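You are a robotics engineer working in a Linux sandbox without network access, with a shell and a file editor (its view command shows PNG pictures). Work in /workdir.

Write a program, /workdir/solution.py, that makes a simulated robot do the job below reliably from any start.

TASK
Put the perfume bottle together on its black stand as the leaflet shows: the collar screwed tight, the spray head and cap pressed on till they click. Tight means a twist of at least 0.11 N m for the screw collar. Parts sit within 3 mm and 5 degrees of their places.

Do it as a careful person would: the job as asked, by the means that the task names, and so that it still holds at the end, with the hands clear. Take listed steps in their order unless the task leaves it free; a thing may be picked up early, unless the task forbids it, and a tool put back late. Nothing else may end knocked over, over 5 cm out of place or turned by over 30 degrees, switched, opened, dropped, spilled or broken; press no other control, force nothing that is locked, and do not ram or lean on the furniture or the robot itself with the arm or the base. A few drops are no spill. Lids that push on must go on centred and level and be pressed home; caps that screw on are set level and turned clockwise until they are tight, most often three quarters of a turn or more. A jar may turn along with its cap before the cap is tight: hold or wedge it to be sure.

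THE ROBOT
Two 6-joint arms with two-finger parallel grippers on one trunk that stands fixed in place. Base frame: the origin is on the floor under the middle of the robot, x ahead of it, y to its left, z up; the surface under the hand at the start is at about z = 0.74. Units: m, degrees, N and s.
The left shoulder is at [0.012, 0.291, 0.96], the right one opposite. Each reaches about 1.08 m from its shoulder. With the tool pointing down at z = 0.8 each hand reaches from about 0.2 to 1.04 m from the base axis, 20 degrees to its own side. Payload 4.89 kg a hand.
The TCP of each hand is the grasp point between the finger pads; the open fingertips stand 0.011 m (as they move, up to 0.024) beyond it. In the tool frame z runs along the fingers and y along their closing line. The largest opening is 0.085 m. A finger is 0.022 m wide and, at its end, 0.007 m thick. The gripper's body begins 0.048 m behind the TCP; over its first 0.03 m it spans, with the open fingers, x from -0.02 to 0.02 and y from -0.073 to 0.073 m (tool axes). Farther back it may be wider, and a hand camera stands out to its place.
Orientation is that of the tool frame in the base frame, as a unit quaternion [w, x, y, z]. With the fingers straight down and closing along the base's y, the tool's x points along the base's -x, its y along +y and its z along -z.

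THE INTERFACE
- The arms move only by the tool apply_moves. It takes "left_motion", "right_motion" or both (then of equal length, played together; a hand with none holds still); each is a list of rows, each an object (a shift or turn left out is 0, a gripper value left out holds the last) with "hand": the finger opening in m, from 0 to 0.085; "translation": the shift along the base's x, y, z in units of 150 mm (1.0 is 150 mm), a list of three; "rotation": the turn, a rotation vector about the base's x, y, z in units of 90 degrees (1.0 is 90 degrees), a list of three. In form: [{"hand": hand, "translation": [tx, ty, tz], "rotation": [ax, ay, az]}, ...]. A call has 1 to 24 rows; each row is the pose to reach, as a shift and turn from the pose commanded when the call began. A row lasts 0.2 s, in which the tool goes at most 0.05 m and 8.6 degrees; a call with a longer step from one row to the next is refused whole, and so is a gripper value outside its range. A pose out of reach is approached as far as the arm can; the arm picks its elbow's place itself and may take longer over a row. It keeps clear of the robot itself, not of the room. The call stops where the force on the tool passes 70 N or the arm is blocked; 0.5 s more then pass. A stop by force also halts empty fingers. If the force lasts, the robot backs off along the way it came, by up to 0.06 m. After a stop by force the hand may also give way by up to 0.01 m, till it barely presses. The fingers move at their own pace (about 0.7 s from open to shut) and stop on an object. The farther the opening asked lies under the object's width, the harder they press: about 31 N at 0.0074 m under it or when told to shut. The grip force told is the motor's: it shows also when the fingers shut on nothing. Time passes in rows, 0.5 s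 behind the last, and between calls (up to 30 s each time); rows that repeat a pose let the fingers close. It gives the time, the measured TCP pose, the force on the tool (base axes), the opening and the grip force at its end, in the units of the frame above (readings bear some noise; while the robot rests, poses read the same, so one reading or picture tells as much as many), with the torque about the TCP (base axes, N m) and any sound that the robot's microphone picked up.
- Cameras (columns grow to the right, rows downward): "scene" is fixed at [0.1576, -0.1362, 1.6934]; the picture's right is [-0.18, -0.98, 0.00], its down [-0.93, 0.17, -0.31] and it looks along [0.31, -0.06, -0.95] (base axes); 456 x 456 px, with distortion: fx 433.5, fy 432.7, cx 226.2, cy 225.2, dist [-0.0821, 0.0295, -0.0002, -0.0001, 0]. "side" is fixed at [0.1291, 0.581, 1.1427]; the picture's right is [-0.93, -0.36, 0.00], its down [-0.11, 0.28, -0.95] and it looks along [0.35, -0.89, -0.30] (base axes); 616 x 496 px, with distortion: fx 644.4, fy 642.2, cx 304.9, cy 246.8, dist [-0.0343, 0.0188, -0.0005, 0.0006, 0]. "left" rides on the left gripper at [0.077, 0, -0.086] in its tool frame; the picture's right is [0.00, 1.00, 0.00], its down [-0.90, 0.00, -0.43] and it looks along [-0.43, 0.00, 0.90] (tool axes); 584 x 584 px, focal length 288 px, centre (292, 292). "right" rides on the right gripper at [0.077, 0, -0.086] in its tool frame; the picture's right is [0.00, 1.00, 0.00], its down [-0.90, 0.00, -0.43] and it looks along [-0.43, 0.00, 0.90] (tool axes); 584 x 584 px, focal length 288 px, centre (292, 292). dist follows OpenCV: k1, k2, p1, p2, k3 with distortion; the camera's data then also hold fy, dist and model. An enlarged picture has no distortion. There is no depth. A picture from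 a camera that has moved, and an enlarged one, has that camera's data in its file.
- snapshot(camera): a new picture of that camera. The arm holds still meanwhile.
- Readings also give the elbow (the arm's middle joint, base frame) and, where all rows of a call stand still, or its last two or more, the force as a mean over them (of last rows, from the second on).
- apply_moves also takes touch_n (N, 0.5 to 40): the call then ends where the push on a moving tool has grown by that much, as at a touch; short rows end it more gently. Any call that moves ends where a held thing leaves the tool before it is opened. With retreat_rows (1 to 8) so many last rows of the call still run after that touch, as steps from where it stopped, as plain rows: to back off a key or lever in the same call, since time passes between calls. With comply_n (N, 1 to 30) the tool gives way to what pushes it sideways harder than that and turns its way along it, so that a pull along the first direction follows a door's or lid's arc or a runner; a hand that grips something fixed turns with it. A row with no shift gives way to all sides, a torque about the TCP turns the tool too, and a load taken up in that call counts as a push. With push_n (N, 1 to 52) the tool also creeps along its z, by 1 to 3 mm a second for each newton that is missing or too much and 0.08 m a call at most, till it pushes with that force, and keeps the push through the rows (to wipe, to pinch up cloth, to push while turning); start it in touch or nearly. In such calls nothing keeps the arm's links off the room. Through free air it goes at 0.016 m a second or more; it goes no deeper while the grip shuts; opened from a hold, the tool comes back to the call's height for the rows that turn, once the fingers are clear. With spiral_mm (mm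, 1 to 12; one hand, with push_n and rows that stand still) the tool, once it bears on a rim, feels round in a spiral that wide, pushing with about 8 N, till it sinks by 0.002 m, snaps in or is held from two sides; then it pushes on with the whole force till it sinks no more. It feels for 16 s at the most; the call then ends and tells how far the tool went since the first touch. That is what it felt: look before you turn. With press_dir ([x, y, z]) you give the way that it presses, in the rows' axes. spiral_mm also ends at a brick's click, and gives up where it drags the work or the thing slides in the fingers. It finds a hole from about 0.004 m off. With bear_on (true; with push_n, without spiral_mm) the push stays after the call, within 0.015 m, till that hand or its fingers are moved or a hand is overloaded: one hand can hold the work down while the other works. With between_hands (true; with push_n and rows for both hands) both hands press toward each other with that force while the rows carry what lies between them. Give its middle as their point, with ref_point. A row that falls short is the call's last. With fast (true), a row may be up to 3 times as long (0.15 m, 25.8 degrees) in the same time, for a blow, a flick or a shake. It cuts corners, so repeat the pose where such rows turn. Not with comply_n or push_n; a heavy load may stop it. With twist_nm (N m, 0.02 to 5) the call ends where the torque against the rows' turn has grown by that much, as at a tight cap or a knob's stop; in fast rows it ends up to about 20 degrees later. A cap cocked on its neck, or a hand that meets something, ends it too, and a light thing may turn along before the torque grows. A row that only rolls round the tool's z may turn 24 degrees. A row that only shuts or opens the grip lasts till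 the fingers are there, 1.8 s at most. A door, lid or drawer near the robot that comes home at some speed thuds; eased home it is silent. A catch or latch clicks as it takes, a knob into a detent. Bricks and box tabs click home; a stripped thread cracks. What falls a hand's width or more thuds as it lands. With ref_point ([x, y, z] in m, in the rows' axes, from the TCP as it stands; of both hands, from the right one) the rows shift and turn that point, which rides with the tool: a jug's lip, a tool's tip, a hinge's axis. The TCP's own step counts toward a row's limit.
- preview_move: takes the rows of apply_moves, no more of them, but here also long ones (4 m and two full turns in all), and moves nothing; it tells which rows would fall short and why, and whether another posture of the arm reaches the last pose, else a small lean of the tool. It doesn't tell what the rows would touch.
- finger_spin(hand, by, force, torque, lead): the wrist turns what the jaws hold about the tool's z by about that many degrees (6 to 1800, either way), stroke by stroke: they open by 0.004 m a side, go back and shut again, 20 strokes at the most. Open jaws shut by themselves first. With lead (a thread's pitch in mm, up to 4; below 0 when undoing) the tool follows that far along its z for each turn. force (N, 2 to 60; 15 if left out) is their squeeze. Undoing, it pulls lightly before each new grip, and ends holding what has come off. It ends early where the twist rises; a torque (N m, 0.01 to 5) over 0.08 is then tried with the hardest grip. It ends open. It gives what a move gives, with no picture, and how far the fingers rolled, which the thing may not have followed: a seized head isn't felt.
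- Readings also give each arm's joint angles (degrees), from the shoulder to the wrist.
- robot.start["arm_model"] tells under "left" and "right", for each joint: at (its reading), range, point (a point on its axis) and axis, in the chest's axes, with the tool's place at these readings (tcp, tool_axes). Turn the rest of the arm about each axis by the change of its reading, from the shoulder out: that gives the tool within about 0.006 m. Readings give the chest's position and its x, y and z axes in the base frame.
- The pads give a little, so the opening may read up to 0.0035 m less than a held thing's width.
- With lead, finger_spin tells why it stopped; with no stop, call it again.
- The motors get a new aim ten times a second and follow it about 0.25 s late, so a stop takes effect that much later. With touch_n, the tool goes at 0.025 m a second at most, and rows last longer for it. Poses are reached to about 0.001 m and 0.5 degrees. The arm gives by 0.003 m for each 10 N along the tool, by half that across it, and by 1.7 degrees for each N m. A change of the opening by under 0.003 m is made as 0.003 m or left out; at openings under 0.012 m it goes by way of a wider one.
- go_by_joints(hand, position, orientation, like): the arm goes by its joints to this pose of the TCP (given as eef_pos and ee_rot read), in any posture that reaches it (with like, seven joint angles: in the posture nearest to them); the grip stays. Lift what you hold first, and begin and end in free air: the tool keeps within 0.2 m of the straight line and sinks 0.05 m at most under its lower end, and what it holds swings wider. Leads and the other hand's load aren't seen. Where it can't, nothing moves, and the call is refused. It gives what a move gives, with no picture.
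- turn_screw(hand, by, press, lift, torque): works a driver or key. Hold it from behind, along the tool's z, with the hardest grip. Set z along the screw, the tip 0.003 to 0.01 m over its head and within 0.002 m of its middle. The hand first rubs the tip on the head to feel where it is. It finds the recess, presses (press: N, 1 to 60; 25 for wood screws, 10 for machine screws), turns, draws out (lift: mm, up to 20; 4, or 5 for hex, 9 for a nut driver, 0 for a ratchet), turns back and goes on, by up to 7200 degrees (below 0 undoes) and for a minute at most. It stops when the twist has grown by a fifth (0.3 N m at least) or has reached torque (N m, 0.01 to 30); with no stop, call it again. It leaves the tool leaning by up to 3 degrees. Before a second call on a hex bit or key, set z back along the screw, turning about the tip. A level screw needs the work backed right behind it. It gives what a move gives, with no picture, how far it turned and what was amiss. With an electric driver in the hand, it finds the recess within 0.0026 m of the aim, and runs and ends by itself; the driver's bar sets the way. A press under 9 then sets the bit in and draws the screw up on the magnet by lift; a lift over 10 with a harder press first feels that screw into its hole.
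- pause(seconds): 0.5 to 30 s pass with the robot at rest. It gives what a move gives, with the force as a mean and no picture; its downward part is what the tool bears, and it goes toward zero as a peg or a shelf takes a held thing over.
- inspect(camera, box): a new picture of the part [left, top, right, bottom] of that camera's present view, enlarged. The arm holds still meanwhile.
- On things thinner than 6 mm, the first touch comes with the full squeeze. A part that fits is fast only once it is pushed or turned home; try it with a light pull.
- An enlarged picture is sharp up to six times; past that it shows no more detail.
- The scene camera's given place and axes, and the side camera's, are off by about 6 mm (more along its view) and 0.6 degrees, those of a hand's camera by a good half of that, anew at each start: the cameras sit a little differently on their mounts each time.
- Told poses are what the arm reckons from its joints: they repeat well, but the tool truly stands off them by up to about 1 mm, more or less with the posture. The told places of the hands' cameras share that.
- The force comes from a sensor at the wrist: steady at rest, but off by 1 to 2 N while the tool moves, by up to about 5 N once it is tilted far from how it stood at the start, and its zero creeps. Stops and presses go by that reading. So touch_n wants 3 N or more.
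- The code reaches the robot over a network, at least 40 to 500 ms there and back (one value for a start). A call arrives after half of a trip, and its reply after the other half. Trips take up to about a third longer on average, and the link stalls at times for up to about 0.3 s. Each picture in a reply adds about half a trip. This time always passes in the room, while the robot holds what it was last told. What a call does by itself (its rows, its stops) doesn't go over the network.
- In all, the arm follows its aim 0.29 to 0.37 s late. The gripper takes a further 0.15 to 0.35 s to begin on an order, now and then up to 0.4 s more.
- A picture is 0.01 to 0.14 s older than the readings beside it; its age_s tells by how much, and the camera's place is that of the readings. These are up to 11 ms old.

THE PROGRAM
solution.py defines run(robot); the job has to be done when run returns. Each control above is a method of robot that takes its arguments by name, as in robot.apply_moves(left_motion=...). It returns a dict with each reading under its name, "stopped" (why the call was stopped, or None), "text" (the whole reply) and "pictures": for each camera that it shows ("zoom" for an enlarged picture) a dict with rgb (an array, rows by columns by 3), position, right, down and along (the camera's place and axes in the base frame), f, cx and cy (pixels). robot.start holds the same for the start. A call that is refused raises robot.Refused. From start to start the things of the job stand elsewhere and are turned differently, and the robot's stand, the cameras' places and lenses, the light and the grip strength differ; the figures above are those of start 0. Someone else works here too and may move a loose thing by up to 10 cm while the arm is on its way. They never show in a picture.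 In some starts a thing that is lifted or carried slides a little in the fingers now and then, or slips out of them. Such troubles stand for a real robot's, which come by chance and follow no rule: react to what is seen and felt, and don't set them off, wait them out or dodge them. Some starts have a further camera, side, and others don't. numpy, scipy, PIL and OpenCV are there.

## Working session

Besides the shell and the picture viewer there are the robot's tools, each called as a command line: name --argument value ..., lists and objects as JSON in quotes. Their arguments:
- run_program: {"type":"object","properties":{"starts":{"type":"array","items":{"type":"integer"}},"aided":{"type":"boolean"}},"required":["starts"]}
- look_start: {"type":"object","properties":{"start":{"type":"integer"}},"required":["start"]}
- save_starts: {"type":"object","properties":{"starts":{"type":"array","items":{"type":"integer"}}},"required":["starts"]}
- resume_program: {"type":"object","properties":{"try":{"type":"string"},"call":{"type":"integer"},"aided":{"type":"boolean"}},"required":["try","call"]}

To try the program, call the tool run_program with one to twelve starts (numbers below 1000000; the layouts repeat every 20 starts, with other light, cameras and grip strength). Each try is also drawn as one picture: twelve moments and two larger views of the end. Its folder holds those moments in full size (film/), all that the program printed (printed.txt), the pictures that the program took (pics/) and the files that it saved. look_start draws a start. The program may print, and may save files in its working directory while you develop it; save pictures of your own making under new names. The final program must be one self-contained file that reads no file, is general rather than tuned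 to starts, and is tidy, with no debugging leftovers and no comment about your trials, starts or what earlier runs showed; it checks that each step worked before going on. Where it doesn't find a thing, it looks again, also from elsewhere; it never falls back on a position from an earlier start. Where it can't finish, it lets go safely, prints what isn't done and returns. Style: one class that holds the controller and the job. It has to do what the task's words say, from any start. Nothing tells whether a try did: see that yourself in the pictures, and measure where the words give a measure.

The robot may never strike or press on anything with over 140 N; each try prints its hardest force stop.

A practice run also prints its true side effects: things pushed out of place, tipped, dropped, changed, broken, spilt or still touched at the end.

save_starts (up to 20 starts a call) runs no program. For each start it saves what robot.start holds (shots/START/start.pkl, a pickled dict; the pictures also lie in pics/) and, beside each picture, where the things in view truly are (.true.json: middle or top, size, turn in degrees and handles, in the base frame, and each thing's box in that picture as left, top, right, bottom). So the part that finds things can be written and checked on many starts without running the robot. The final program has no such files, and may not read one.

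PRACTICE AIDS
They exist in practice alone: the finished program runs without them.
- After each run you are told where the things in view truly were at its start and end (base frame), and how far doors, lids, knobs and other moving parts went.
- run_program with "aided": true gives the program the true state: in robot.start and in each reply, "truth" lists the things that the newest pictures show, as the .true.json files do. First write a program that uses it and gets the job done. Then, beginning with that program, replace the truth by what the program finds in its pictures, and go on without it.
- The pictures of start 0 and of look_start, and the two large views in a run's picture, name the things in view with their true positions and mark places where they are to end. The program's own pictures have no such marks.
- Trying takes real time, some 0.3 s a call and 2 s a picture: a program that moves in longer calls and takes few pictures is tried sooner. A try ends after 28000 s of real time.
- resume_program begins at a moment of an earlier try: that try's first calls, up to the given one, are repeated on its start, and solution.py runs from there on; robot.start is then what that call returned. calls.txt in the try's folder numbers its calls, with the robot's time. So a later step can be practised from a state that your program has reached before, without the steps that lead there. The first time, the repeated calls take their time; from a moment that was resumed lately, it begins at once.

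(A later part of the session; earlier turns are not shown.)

```bash
cd /workdir/dev; ls; wc -l p1_vision.py p2_ctrl.py p3_debug.py; cat mk; cat ed.py; cat p1_vision.py
```

```text
base0.py
cal0_left.pkl
cal0_right.pkl
ds.py
e1.py
e2.py
e3.py
e4.py
ed.py
geo.py
geo2.py
h_drop.py
h_scatter.py
lg
mk
mont.py
off.py
p1_v016.py
p1_vision.py
p2_ctrl.py
p2_old.py
p2_v016.py
p3_debug.py
show.py
sm
st.py
t1.py
t10.py
t11.py
t12.py
t13.py
t14.py
t15.py
t16.py
t17.py
t18.py
t2.py
t3.py
t4.py
t5.py
t6.py
t7.py
t8.py
t9.py
vis0.py
x1.py
x2.py
  573 p1_vision.py
  629 p2_ctrl.py
   82 p3_debug.py
 1284 total
#!/bin/bash
# mk dev|final
cd /workdir/dev
if [ "$1" = final ]; then cat p1_vision.py p2_ctrl.py | grep -v '# dev$' > ../solution.py; else cat p1_vision.py p2_ctrl.py p3_debug.py $2 > ../solution.py; fi
python -m py_compile ../solution.py && wc -l ../solution.py
import re
def method(name,new,f='p2_ctrl.py',after=None):
    """replace (or insert after another) a method / function"""
    s=open(f).read()
    ind='    ' if f.startswith('p2') else ''
    pat=lambda n: re.compile(r'^'+ind+r'def '+n+r'\(.*?\n(?=\n+'+(r'(    [d#@]|\S)' if ind else r'\S')+r'|\Z)',re.S|re.M)
    new=new.strip('\n')+'\n' if new else ''
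    m=pat(name).search(s)
    if m: s=s[:m.start()-(0 if new else 1 if ind else 2)]+new+s[m.end():]
    else:
        m=pat(after).search(s); s=s[:m.end()]+('\n' if ind else '\n\n')+new+s[m.end():]
    open(f,'w').write(s)
def sub(a,b,f='p2_ctrl.py'):
    s=open(f).read(); assert s.count(a)==1,(s.count(a),a); open(f,'w').write(s.replace(a,b))
"""Puts the refillable perfume bottle together on its stand.

Lengths are in mm and angles in degrees; they are converted at the robot's interface.
A pose is a 4 x 4 matrix. A part's frame has its origin in the middle of its foot, z up.
A hand's frame has its origin at the TCP and equals the base's axes when the fingers
point down and close along y, so its camera is on the -x side.
"""
import functools
import itertools
from types import SimpleNamespace

import cv2
import numpy as np
from numpy.linalg import inv, norm
from scipy.optimize import least_squares
from scipy.spatial import KDTree
from scipy.spatial.transform import Rotation

# Oblongs: how much longer than wide each half is, and the radius where the corners' rounding begins.
OBLONGS = {"tray": (10, 70), "sheet": (61.5, 140)}

# Each thing is made of sections (radius, height) swept round a circle, a square or an oblong.
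# A third figure marks a corner that does not show as a clean edge.
SECTIONS = {
    "leaflet": [("sheet", [(0, 0), (148.5, 0), (148.5, 100, 0), (0, 100)])],
    "tray": [("tray", [(0, 0), (85, 0, 0), (85, 13), (81, 13.5), (81, 4, 0), (0, 4)])],
    "holder": [("round", [(3.5, 0, 0), (7.7, 0), (7.7, 90), (3.5, 90, 0)])],
    "stand": [("square", [(0, 0), (33, 0, 0), (32.7, 18.6), (31.5, 20, 0), (18.45, 20),
                          (17.25, 18.3), (17.3, 8, 0), (0, 8)])],
    "flask": [("square", [(0, 0), (17, 1), (17, 71), (0, 72)]),
              ("round", [(5.5, 71.9), (8.15, 71.9), (8.15, 88.3, 0), (7.67, 89), (6.24, 89),
                         (5.5, 88.1)])],
    "sleeve": [("square", [(17.5, 1.3), (19.5, 0, 0), (21.45, 1.3), (21.45, 58.7),
                           (19.5, 60, 0), (17.5, 58.7)])],
    "plate": [("square", [(22, 4, 0), (22, 1), (24.6, 0), (24.6, 4.2), (24.6, 9.5),
                          (24.2, 10.8), (12, 11, 0), (12, 4, 0)]),
              ("round", [(9.5, 4), (8.6, 4.7), (8.6, 10), (9.57, 11), (20, 11, 0), (20, 4, 0)])],
    "seal": [("round", [(3.3, 0), (4.5, 0), (5.2, 0.8), (5.2, 6), (8, 6), (8, 11), (4.15, 11),
                        (3.3, 9.85)])],
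    "pump": [("round", [(0, 0), (1.4, 1), (1.4, 66), (3, 69), (3, 84), (7.75, 84), (7.75, 87),
                        (5, 87), (5, 94.4), (4.4, 95), (1.83, 95), (1.83, 101.3), (1.3, 102),
                        (0, 102)])],
    "collar": [("round", [(8.56, 0.8), (9.4, 0), (12.25, 0), (12.3, 18.2), (11.5, 19),
                          (5.35, 19), (5.35, 17.2), (8.56, 17.2, 0)])],
    "band": [("round", [(12.95, 0.9), (13.75, 0), (17.85, 0), (17.85, 6), (16.85, 7),
                        (13.75, 7), (12.95, 6.2)])],
    "head": [("round", [(0, 6), (2.1, 6, 0), (2.1, 0.9), (3, 0), (6.47, 0), (6.47, 12.2),
                        (5.67, 13), (0, 13)])],
    "cap": [("round", [(0, 35), (12.9, 35, 0), (12.9, 1.2), (14, 0), (16.9, 0), (16.9, 36.5),
                       (13.9, 39.5), (8.95, 39.75), (0, 39.75)])],
}

# Height of each part's foot over the table in the finished bottle, in the leaflet's order.
SEAT = {"stand": 0, "flask": 8.3, "sleeve": 20, "plate": 76.5, "seal": 91.3, "pump": 18.3,
        "collar": 88.2, "band": 87.5, "head": 113.2, "cap": 95.3}

# Parts that are the same either way up.
REVERSIBLE = ("sleeve", "band")

# Lowest and highest hue, saturation and brightness of the parts.
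COLOURS = {"flask": ((-180, 0, 90), (180, 0.4, 256)), "sleeve": ((-40, 0.25, 40), (15, 1, 256)),
           "plate": ((-180, 0, 80), (180, 1, 256)), "seal": ((-15, 0.5, 40), (18, 1, 256)),
           "pump": ((-180, 0, 100), (180, 0.33, 256)), "collar": ((20, 0.1, 70), (75, 1, 256)),
           "band": ((-180, 0, 0), (180, 0.42, 140)), "head": ((-180, 0, 100), (180, 0.33, 256)),
           "cap": ((-40, 0.15, 50), (25, 1, 256))}


def frame(position=(0, 0, 0), turn=(0, 0, 0)):
    """The pose with this position and rotation vector."""
    pose = np.eye(4)
    pose[:3, :3] = cv2.Rodrigues(np.radians(np.asarray(turn, float)))[0]
    pose[:3, 3] = position
    return pose


def level(position, yaw=0):
    return frame(position, (0, 0, yaw))


def raised(pose, height):
    return frame((0, 0, height)) @ pose


def at_height(pose, z):
    return raised(pose, z - pose[2, 3])


def carry(pose, points):
    return np.asarray(points) @ pose[:3, :3].T + pose[:3, 3]


def turn_of(pose):
    return Rotation.from_matrix(pose[:3, :3]).as_rotvec(degrees=True)


def coordinates(pose):
    """Position, yaw and the turn that remains, as one vector."""
    return np.r_[pose[:3, 3], yaw_of(pose), turn_of(level((0, 0, 0), -yaw_of(pose)) @ pose)]


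def blend(start, end, share):
    """A pose between two. Its yaw never goes by way of a half turn, where the wrist's range ends."""
    mixed = coordinates(start) * (1 - share) + coordinates(end) * share
    return level(mixed[:3], mixed[3]) @ frame(turn=mixed[4:])


def yaw_of(pose):
    return np.degrees(np.arctan2(-pose[0, 1], pose[1, 1]))


def pitch_of(pose):
    return np.degrees(np.arctan2(pose[0, 2], pose[2, 2]))


def tilt_of(pose):
    return np.degrees(np.arccos(np.clip(pose[2, 2], -1, 1)))


def wrap(angle, period=360):
    return (angle + period / 2) % period - period / 2


def is_round(name):
    return SECTIONS[name][0][0] == "round"


def size_of(name):
    """Half width and height."""
    return np.max([corner[:2] for _, section in SECTIONS[name] for corner in section], axis=0)


def span_of(name):
    """How far a part reaches from its middle."""
    radius, height = size_of(name)
    return np.hypot(radius * (1 if is_round(name) else 1.4), height / 2)


def flank_of(name):
    """Points 0.25 mm apart on the stretch of a part's axis where it is widest."""
    heights = [corner[1] for corner in SECTIONS[name][0][1] if corner[0] > size_of(name)[0] - 0.3]
    return np.arange(min(heights), max(heights) + 0.1, 0.25)[:, None] * (0, 0, 1)


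def finger_reach(opening):
    """How far the fingertips stand beyond the TCP."""
    return np.interp(opening, [0, 13, 25, 36, 50, 66, 85], [24, 24.4, 23.8, 23, 21, 17.5, 11])


def sweep(kind, radius):
    """Points and tangents of one loop of edge, as complex numbers."""
    if kind == "round":
        ring = np.exp(2j * np.pi * np.linspace(0, 1, int(16 + 3 * radius), endpoint=False))
        return ring * radius, ring * 1j
    span = 0.8 if kind in OBLONGS else 0.9
    side = radius * (1 + 1j * np.linspace(-span, span, min(24, int(6 + radius * 0.8))))
    quarters = np.repeat(1j ** np.arange(4), len(side))
    points = np.tile(side, 4) * quarters
    if kind in OBLONGS:
        points += points.real * OBLONGS[kind][0] / radius
    return points, quarters * 1j


@functools.lru_cache(maxsize=None)
def distance_maps(name):
    """Signed distance from each section, in cells of 0.1 mm with a border of 15 mm."""
    maps = []
    for kind, section in SECTIONS[name]:
        corners = np.int32([(round(c[0] * 10), round(c[1] * 10) + 150) for c in section])
        solid = cv2.fillPoly(np.zeros(corners.max(0)[::-1] + 150, np.uint8), [corners], 1)
        outer, inner = (cv2.distanceTransform(m, cv2.DIST_L2, 5) for m in (1 - solid, solid))
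        maps.append((kind, (outer - inner) / 10))
    return maps


def distance(name, pose, points):
    """Signed distance of points from a thing; true up to 15 mm."""
    x, y, z = np.moveaxis(carry(inv(pose), points), -1, 0)
    nearest = np.inf
    for kind, cells in distance_maps(name):
        if kind == "round":
            radius = np.hypot(x, y)
        elif kind == "square":
            radius = np.maximum(abs(x), abs(y))
        else:
            longer, core = OBLONGS[kind]
            radius = core + np.hypot((abs(x) - core - longer).clip(0), (abs(y) - core).clip(0))
        rows = np.clip(z * 10 + 150.5, 0, cells.shape[0] - 1).astype(int)
        columns = np.clip(radius * 10 + 0.5, 0, cells.shape[1] - 1).astype(int)
        nearest = np.minimum(nearest, cells[rows, columns])
    return nearest


def clearance(name, pose, points):
    """Distance of points from a thing, the floor of a tray aside."""
    return distance(name, pose, points.clip((-np.inf, -np.inf, 10)) if name == "tray" else points)


def edges_of(name, eye):
    """Points and tangents of a thing's edges and of its flanks seen from eye, in its frame."""
    points, tangents = [], []
    for kind, section in SECTIONS[name]:
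        for corner, following in zip(section, section[1:] + section[:1]):
            if len(corner) > 2 or corner[0] == 0:
                continue
            radius, z = corner
            loop, along = sweep(kind, radius)
            points.append(np.c_[loop.real, loop.imag, np.full(len(loop), z)])
            tangents.append(np.c_[along.real, along.imag, np.zeros(len(loop))])
            rise = abs(following[1] - z)
            if len(following) > 2 or abs(following[0] - radius) > 0.2 or rise < 3.5:
                continue
            if kind == "round":
                half = np.arccos(min(1, radius / max(np.hypot(*eye[:2]), 1e-6)))
                feet = radius * np.exp(1j * (np.arctan2(eye[1], eye[0]) + np.array([half, -half])))
            else:
                feet = radius * (1 + 1j) * 1j ** np.arange(4)
            heights = np.linspace(z, following[1], int(4 + rise * 0.3))[1:-1]
            points.append([(foot.real, foot.imag, h) for foot in feet for h in heights])
            tangents.append([(0, 0, 1)] * len(points[-1]))
    return np.vstack(points), np.vstack(tangents)


def make_view(picture, table=0):
    """A picture without distortion, with its camera's told pose over the table."""
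    f, cx, cy = picture["f"], picture["cx"], picture["cy"]
    lens = np.array([[f, 0, cx], [0, picture.get("fy", f), cy], [0, 0, 1]], float)
    rgb = np.ascontiguousarray(picture["rgb"], np.uint8)
    if picture.get("dist") is not None:
        rgb = cv2.undistort(rgb, lens, np.array(picture["dist"], float))
    axes = Rotation.from_matrix(np.c_[picture["right"], picture["down"], picture["along"]])
    camera = frame(np.array(picture["position"]) * 1000 - (0, 0, table),
                   axes.as_rotvec(degrees=True))
    return {"rgb": rgb, "smooth": cv2.GaussianBlur(np.float32(rgb), (0, 0), 0.8), "lens": lens,
            "camera": camera, "fields": {}}


def project(view, points):
    seen = carry(inv(view["camera"]), points) @ view["lens"].T
    return seen[..., :2] / np.maximum(seen[..., 2:], 1)


def pixel_size(view, point):
    return max(carry(inv(view["camera"]), point)[2], 1) / view["lens"][0, 0]


def plane_map(view, origin, axes):
    """Homography from a grid with this origin and these two steps to the picture."""
    to_camera = inv(view["camera"])
    return view["lens"] @ np.c_[to_camera[:3, :3] @ axes, carry(to_camera, origin)]


def in_picture(view, pose, points, tangents):
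    """Pixels and edge normals of a thing's edge points."""
    pixels = project(view, carry(pose, points))
    along = project(view, carry(pose, points + tangents * 0.1)) - pixels
    along /= norm(along, axis=1, keepdims=True) + 1e-12
    return pixels, along[:, ::-1] * (1, -1)


def outline(view, model, pose):
    """The edge points and tangents of a model that the view can show.

    A model lists (name, pose in the model, counts); what does not count only hides.
    """
    eye = carry(inv(pose), view["camera"][:3, 3])
    points, tangents = [], []
    for name, place, counts in model:
        if counts:
            own_points, own_tangents = edges_of(name, carry(inv(place), eye))
            points.append(carry(place, own_points))
            tangents.append(own_tangents @ place[:3, :3].T)
    points, tangents = np.vstack(points), np.vstack(tangents)
    rays = (eye - points) / norm(eye - points, axis=1, keepdims=True)
    steps = points[:, None] + rays[:, None] * np.geomspace(0.35, 170, 50)[:, None]
    hidden = np.zeros(steps.shape[:2], bool)
    for name, place, _ in model:
        hidden |= distance(name, place, steps) < -0.15
    if "hand" in view:
        steps = carry(inv(view["hand"]) @ pose, steps)
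        beyond = abs(steps[..., 1]) - view["opening"] / 2
        hidden |= ((abs(steps[..., 0]) < 11.3) & (beyond > -0.25) & (beyond < 15)
                   & (steps[..., 2] > -finger_reach(view["opening"]) - 0.5))
        if view["load"] and view["load"][0] != model[0][0]:
            hidden |= distance(*view["load"], steps) < 1
    shown = ~hidden.any(1)
    return points[shown], tangents[shown]


def edge_field(view, shrink):
    """For twelve directions, how clearly each pixel lies on an edge across that direction."""
    if shrink not in view["fields"]:
        image = cv2.resize(np.float32(view["rgb"]), None, fx=1 / shrink, fy=1 / shrink,
                           interpolation=cv2.INTER_AREA)
        gx, gy = cv2.Scharr(image, -1, 1, 0) / 32, cv2.Scharr(image, -1, 0, 1) / 32
        xx, yy, xy = (gx * gx).sum(2), (gy * gy).sum(2), (gx * gy).sum(2)
        total = xx + yy + cv2.GaussianBlur(xx + yy, (0, 0), 2) / 2 + 1 + image.mean(2) / 12
        angles = np.float32(np.arange(12) * np.pi / 6)
        view["fields"][shrink] = [((xx - yy) * np.cos(a) + 2 * xy * np.sin(a)) / total
                                  for a in angles]
    return view["fields"][shrink]


def search(view, model, guess, reach, step, axes=np.eye(3)[:, :2]):
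    """The best (score, pose) among shifts of the guess in a plane."""
    points, tangents = outline(view, model, guess)
    if len(points) < 12:
        return 0, guess
    some = np.linspace(0, len(points) - 1, min(len(points), 120)).astype(int)
    _, normals = in_picture(view, guess, points[some], tangents[some])
    points = carry(guess, points[some])
    pixel = pixel_size(view, points.mean(0))
    step = max(step, 0.7 * pixel)
    shrink = max(1, int(step / pixel + 0.3))
    field, count = edge_field(view, shrink), int(np.ceil(reach / step))
    to_small = np.array([[1, 0, (1 - shrink) / 2], [0, 1, (1 - shrink) / 2], [0, 0, shrink]])
    grid = to_small @ plane_map(view, points[0], axes * step)
    origins = carry(inv(view["camera"]), points - axes.sum(1) * count * step)
    directions = np.round(np.arctan2(normals[:, 1], normals[:, 0]) * 12 / np.pi).astype(int) % 12
    scores = 0
    for origin, direction in zip(origins @ (to_small @ view["lens"]).T, directions):
        grid[:, 2] = origin
        scores += cv2.warpPerspective(field[direction], grid, (2 * count + 1,) * 2,
                                      flags=cv2.INTER_LINEAR | cv2.WARP_INVERSE_MAP)
    _, best, _, cell = cv2.minMaxLoc(scores)
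    return best / len(points), frame(axes @ (np.array(cell) - count) * step) @ guess


def nearest_edges(view, pixels, normals, window):
    """How far along each normal the picture has an edge, and how clear it is."""
    offsets = np.arange(-window - 2, window + 2.1, 0.5)
    profile = 0
    for aside in range(-2, 3):
        start = pixels + aside * normals[:, ::-1] * (1, -1)
        line = np.float32(start[:, None] + offsets[:, None] * normals[:, None])
        profile += cv2.remap(view["smooth"], line, None, cv2.INTER_LINEAR,
                             borderMode=cv2.BORDER_REPLICATE) / 5
    slope = norm(profile[:, 2:] - profile[:, :-2], axis=2)
    slope /= np.sqrt(0.2 + profile.mean((1, 2))[:, None] / 150)
    before, here, after = slope[:, :-2], slope[:, 1:-1], slope[:, 2:]
    within = ((pixels > 2) & (pixels < np.array(view["rgb"].shape[1::-1]) - 3)).all(1)
    peak = (here > before) & (here >= after) & (here > 1.3) & within[:, None]
    places = offsets[2:-2] + peak * (before - after) / np.minimum(before - 2 * here + after, -1e-6) / 4
    clarity = peak * here / (here + 4)
    pick = np.arange(len(pixels)), (clarity * np.exp(-(places / window) ** 2)).argmax(1)
    return places[pick], clarity[pick]


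def refine(views, model, poses, slack, start):
    """Finds the values for which the model best lies on the edges, and gives (score, values).

    poses(values) lists the model's pose in each view; slack holds the values' likely sizes,
    and start is how far off the edges may be at first.
    """
    values, stiffness = np.zeros(len(slack)), np.diag(1 / np.array(slack, float) ** 2)
    for stage, share in enumerate((1, 1, 0.7, 0.5, 0.35, 0.25, 0, 0)):
        present = poses(values)
        nudged = zip(*(poses(values + small) for small in np.eye(len(slack)) / 100))
        if stage in (0, 3):
            outlines = [outline(view, model, pose) for view, pose in zip(views, present)]
        matrix, pull, score = stiffness.copy(), -stiffness @ values, 0
        for view, pose, others, (points, tangents) in zip(views, present, nudged, outlines):
            if len(points) < 12:
                continue
            pixel = pixel_size(view, carry(pose, points.mean(0)))
            window = max(1.5, 0.2 / pixel, share * start / pixel)
            pixels, normals = in_picture(view, pose, points, tangents)
            offsets, clarity = nearest_edges(view, pixels, normals, window)
            weights = clarity / (1 + (1.5 * offsets / window) ** 2) ** 2 / window ** 2
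            rates = np.array([((project(view, carry(other, points)) - pixels) * normals).sum(1)
                              for other in others]) * 100
            matrix += rates * weights @ rates.T
            pull += rates * weights @ offsets
            score += np.mean(clarity * np.exp(-(offsets / window) ** 4)) / len(views)
        values = values + np.linalg.solve(matrix, pull)
    return score, values


def fit(views, model, pose, slack, pivot=None, start=0.8):
    """Fits a pose to the views; slack holds the likely shifts and turns in the pivot's axes."""
    pivot = frame(pose[:3, 3]) if pivot is None else pivot
    local = inv(pivot) @ pose

    def poses(values):
        return [pivot @ frame(values[:3], values[3:]) @ local] * len(views)

    score, values = refine(views, model, poses, slack, start)
    return score, poses(values)[0]


def alone(name):
    """The model of one thing."""
    return [(name, np.eye(4), True)]


def stacked(name, built, counting=()):
    """The model of the bottle as built so far, in the frame of its part name."""
    return alone(name) + [(other, frame((0, 0, SEAT[other] - SEAT[name])), other in counting)
                          for other in built if other != name]


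def match(view, model, guesses, reach, slack=None, pivot=None):
    """Searches round each guess, fits the likeliest and lists (score, pose), the best first."""
    step = max(0.3, reach / 30)
    if slack is None:
        turns = not all(is_round(name) for name, _, counts in model if counts)
        slack = (min(3, reach), min(3, reach), 0.01, 0.01, 0.01, 5 if turns else 0.01)
    rough = best_first(search(view, model, guess, reach, step) for guess in guesses)
    return best_first(fit([view], model, pose, slack, pivot, 2.5 * step) for _, pose in rough[:8])


def best_first(candidates):
    return sorted(candidates, key=lambda candidate: -candidate[0])


def spun(name, pose, spread=45, step=6):
    """The pose turned both ways about its own axis, as far as that shows on the thing."""
    yaws = [0] if is_round(name) else np.arange(-spread, spread + 1, step)
    return [pose @ level((0, 0, 0), yaw) for yaw in yaws]


def middle_of(name, pose):
    return carry(pose, (0, 0, size_of(name)[1] / 2))


def resting(name, turn, point):
    """The pose with this turn that lies on a level surface through the point, centred over it."""
    lowest = carry(turn, edges_of(name, (0, 0, 0))[0])[:, 2].min()
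    return frame(np.subtract(point, (*middle_of(name, turn)[:2], lowest))) @ turn


def attitudes(name):
    """Turns that cover the ways in which a part can come to lie."""
    tilts = range(60, 121, 5) if name == "pump" else range(0, 91 if name in REVERSIBLE else 181, 10)
    return [turn for tilt in tilts
            for yaw in np.linspace(0, 360, 2 + int(360 * np.sin(np.radians(tilt)) / tilts.step))[1:]
            for turn in spun(name, level((0, 0, 0), yaw) @ frame(turn=(0, tilt, 0)), 40, 10)]


def identify(views, name, point):
    """The (score, pose) for how a part lies near the point that best suits all the views."""
    model, reach = alone(name), span_of(name) / 2 + 15

    def best_fit(poses):
        return best_first(fit(views, model, pose, (4, 4, 4, 8, 8, 8), frame(point), reach / 10)
                          for pose in poses)[0]

    guesses = [resting(name, turn, point) for turn in attitudes(name)]
    score, pose = best_fit(pose for view in views
                           for _, pose in match(view, model, guesses, reach, (3, 3, 1, 5, 5, 5)))
    # It may be propped up on something, and its two ends look much alike.
    rays = [view["camera"][:3, 3] - point for view in views]
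    lifts = [frame()] + [frame(ray / norm(ray) * nearer) for ray in rays for nearer in (4, 9, 15)]
    reverse = frame(2 * flank_of(name).mean(0), (180, 0, 0))
    for _ in range(3):
        score, pose = best_fit([lift @ pose @ end for lift in lifts for end in (frame(), reverse)])
    if name in REVERSIBLE and tilt_of(pose) > 90:
        pose = pose @ reverse
    return score * any(has_colour(view, name, pose) for view in views), pose


def oddities(view, things, spot, size):
    """Points round the spot with sharp edges that no known thing explains, the plainest first."""
    slopes = [cv2.Scharr(view["smooth"], -1, *order) for order in ((1, 0), (0, 1))]
    sharp = norm(np.concatenate(slopes, axis=2), axis=2) > 1.8 * (view["smooth"].mean(2) + 30)
    rows, columns = np.nonzero(sharp)
    eye, axes = view["camera"][:3, 3], view["camera"][:3, :3]
    rays = np.c_[columns, rows, np.ones(len(rows))] @ (axes @ inv(view["lens"])).T
    rays = eye + rays[:, None] / rays[:, None, 2:] * (np.arange(1, 140, 4) - eye[2])[:, None]
    rays = rays[abs(rays[:, 0] - spot).max(1) < 135]
    for name, pose in things:
        rays = rays[clearance(name, pose, rays).min(1) > 4.5]
    points, found = rays[:, 2], []
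    while len(points):
        counts = KDTree(points).query_ball_point(points, size + 3, return_length=True)
        if counts.max() < 4 * size:
            break
        near = norm(points - points[counts.argmax()], axis=1) < 1.2 * size + 5
        found.append(points[near].mean(0))
        points = points[~near]
    return found


def has_colour(view, name, pose):
    radius, height = size_of(name)
    points = np.mgrid[-radius:radius:25j, -radius:radius:25j, max(0, height - 18):height:12j]
    points = points.reshape(3, -1).T
    pixels = project(view, carry(pose, points[distance(name, np.eye(4), points) < -0.5]))
    colours = cv2.remap(view["smooth"], np.float32(pixels[None]), None, cv2.INTER_LINEAR)
    hue, *rest = cv2.cvtColor(np.median(colours, axis=1, keepdims=True), cv2.COLOR_RGB2HSV)[0, 0]
    return all(low <= value <= high for low, high, value in zip(*COLOURS[name], (wrap(hue), *rest)))


def hand_points(opening):
    """Points on the outside of the fingers, the gripper's body and the camera."""
    tip, gap = -finger_reach(opening), opening / 2
    heights = np.r_[tip:48:4, 48:110:10]
    outer = np.interp(heights, [tip, tip + 7, tip + 35, 36], [gap + 7.5, gap + 14, gap + 20, 72])
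    deep = np.interp(heights, [tip + 35, 36, 76, 80], [11, 20, 20, 42])
    points = [(x * half, side * y, z) for z, wide, half in zip(heights, outer, deep)
              for x in np.linspace(-1, 1, 5) for side in (1, -1)
              for y in np.linspace(gap * (z < 48), wide, 5)]
    return np.vstack([points, np.mgrid[-100:-55:5j, -22:22:5j, 68:108:3j].reshape(3, -1).T])


def landing(name, held):
    """The pose at the origin in which a held part can be set down without much lean of the hand."""
    return resting(name, frame(turn=(0, 90 * round((pitch_of(held) + 24) / 90), 0)), (0, 0, 0))


def regrips(name, pose):
    """Lists (merit, grasp, opening) for ways to take a part as it lies, the best first.

    It counts most how nearly upright the part can then be set down, and next how much of it
    is between the pads and how little it has to be dropped.
    """
    flank = flank_of(name)
    floor = carry(pose, edges_of(name, (0, 0, 0))[0])[:, 2].min()
    holds = [(0, 2 * size_of(name)[0])]
    if name == "band":
        holds += [(-12.4, 11), (12.4, 11)]
    spins = np.arange(0, 360, 90)
    if is_round(name):
        spins = np.arange(0, 360, 30) + np.degrees(np.arctan2(pose[2, 1], pose[2, 0]))
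    plans = []
    for (aside, width), spin, pitch in itertools.product(holds, spins, range(-180, 180, 15)):
        part = pose @ level((0, 0, 0), spin)
        centred = part @ frame(flank.mean(0) + (0, aside, 0), (0, pitch, 0))
        if tilt_of(centred) > 40 or abs(yaw_of(centred)) > 110 or aside and pitch % 180:
            continue
        landed = landing(name, inv(centred) @ part)
        reach = finger_reach(width)
        tips = list(itertools.product((-11, 11), (-width / 2 - 9, width / 2 + 9), [-reach]))
        for along, beyond in itertools.product(range(-10, 11, 2), np.arange(-2, 16, 0.75)):
            grasp = centred @ frame((along, 0, reach - beyond))
            x, _, z = carry(inv(grasp) @ part, flank).T
            grip = np.minimum(11 - abs(x), z + reach).clip(0, 3).sum() / 12
            drop = max(0, 1 - carry(landed @ inv(part) @ grasp, tips)[:, 2].min())
            if grip > 1.2 and carry(grasp, tips)[:, 2].min() > floor + 0.7:
                merit = (-abs(beyond) if aside else min(grip, 12)) - drop / 3 - tilt_of(landed) / 6 - tilt_of(grasp) / 15
                plans.append((merit - abs(along) / 50, grasp, width + (4 if aside else 10)))
    return best_first(plans)


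def waiting(name):
    """The model of a part as it waits in its tray."""
    return alone(name) + [("holder", frame((0, 0, -6)), True)] * (name == "pump")


def solve_mount(views, sightings, told, stand):
    """The score, the camera's pose on the hand and the stand's pose that best explain the views.

    The sightings are the stand's poses as each view shows it by itself.
    """
    corners = list(itertools.product((-25, 25), (-25, 25), [19]))

    def unpack(x):
        return told @ frame(x[:3], x[3:6]), stand @ level((x[6], x[7], 0), x[8])

    def poses(x):
        mount, place = unpack(x)
        return [view["camera"] @ inv(view["hand"] @ mount) @ place for view in views]

    def misfit(x):
        errors = [0.3 * x / (4, 4, 6, 0.5, 0.5, 0.5, 30, 30, 10)]
        for view, pose, seen in zip(views, poses(x), sightings):
            pixels = project(view, carry(pose, corners)) - project(view, carry(seen, corners))
            errors.append(pixels.ravel() * pixel_size(view, pose[:3, 3]))
        return np.concatenate(errors)

    rough = least_squares(misfit, np.zeros(9), loss="soft_l1", f_scale=0.3).x
    score, fine = refine(views, alone("stand"), lambda x: poses(rough + x),
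                         (1, 1, 1, 0.2, 0.2, 0.2, 1, 1, 0.5), 1)
    return score, *unpack(rough + fine)
```

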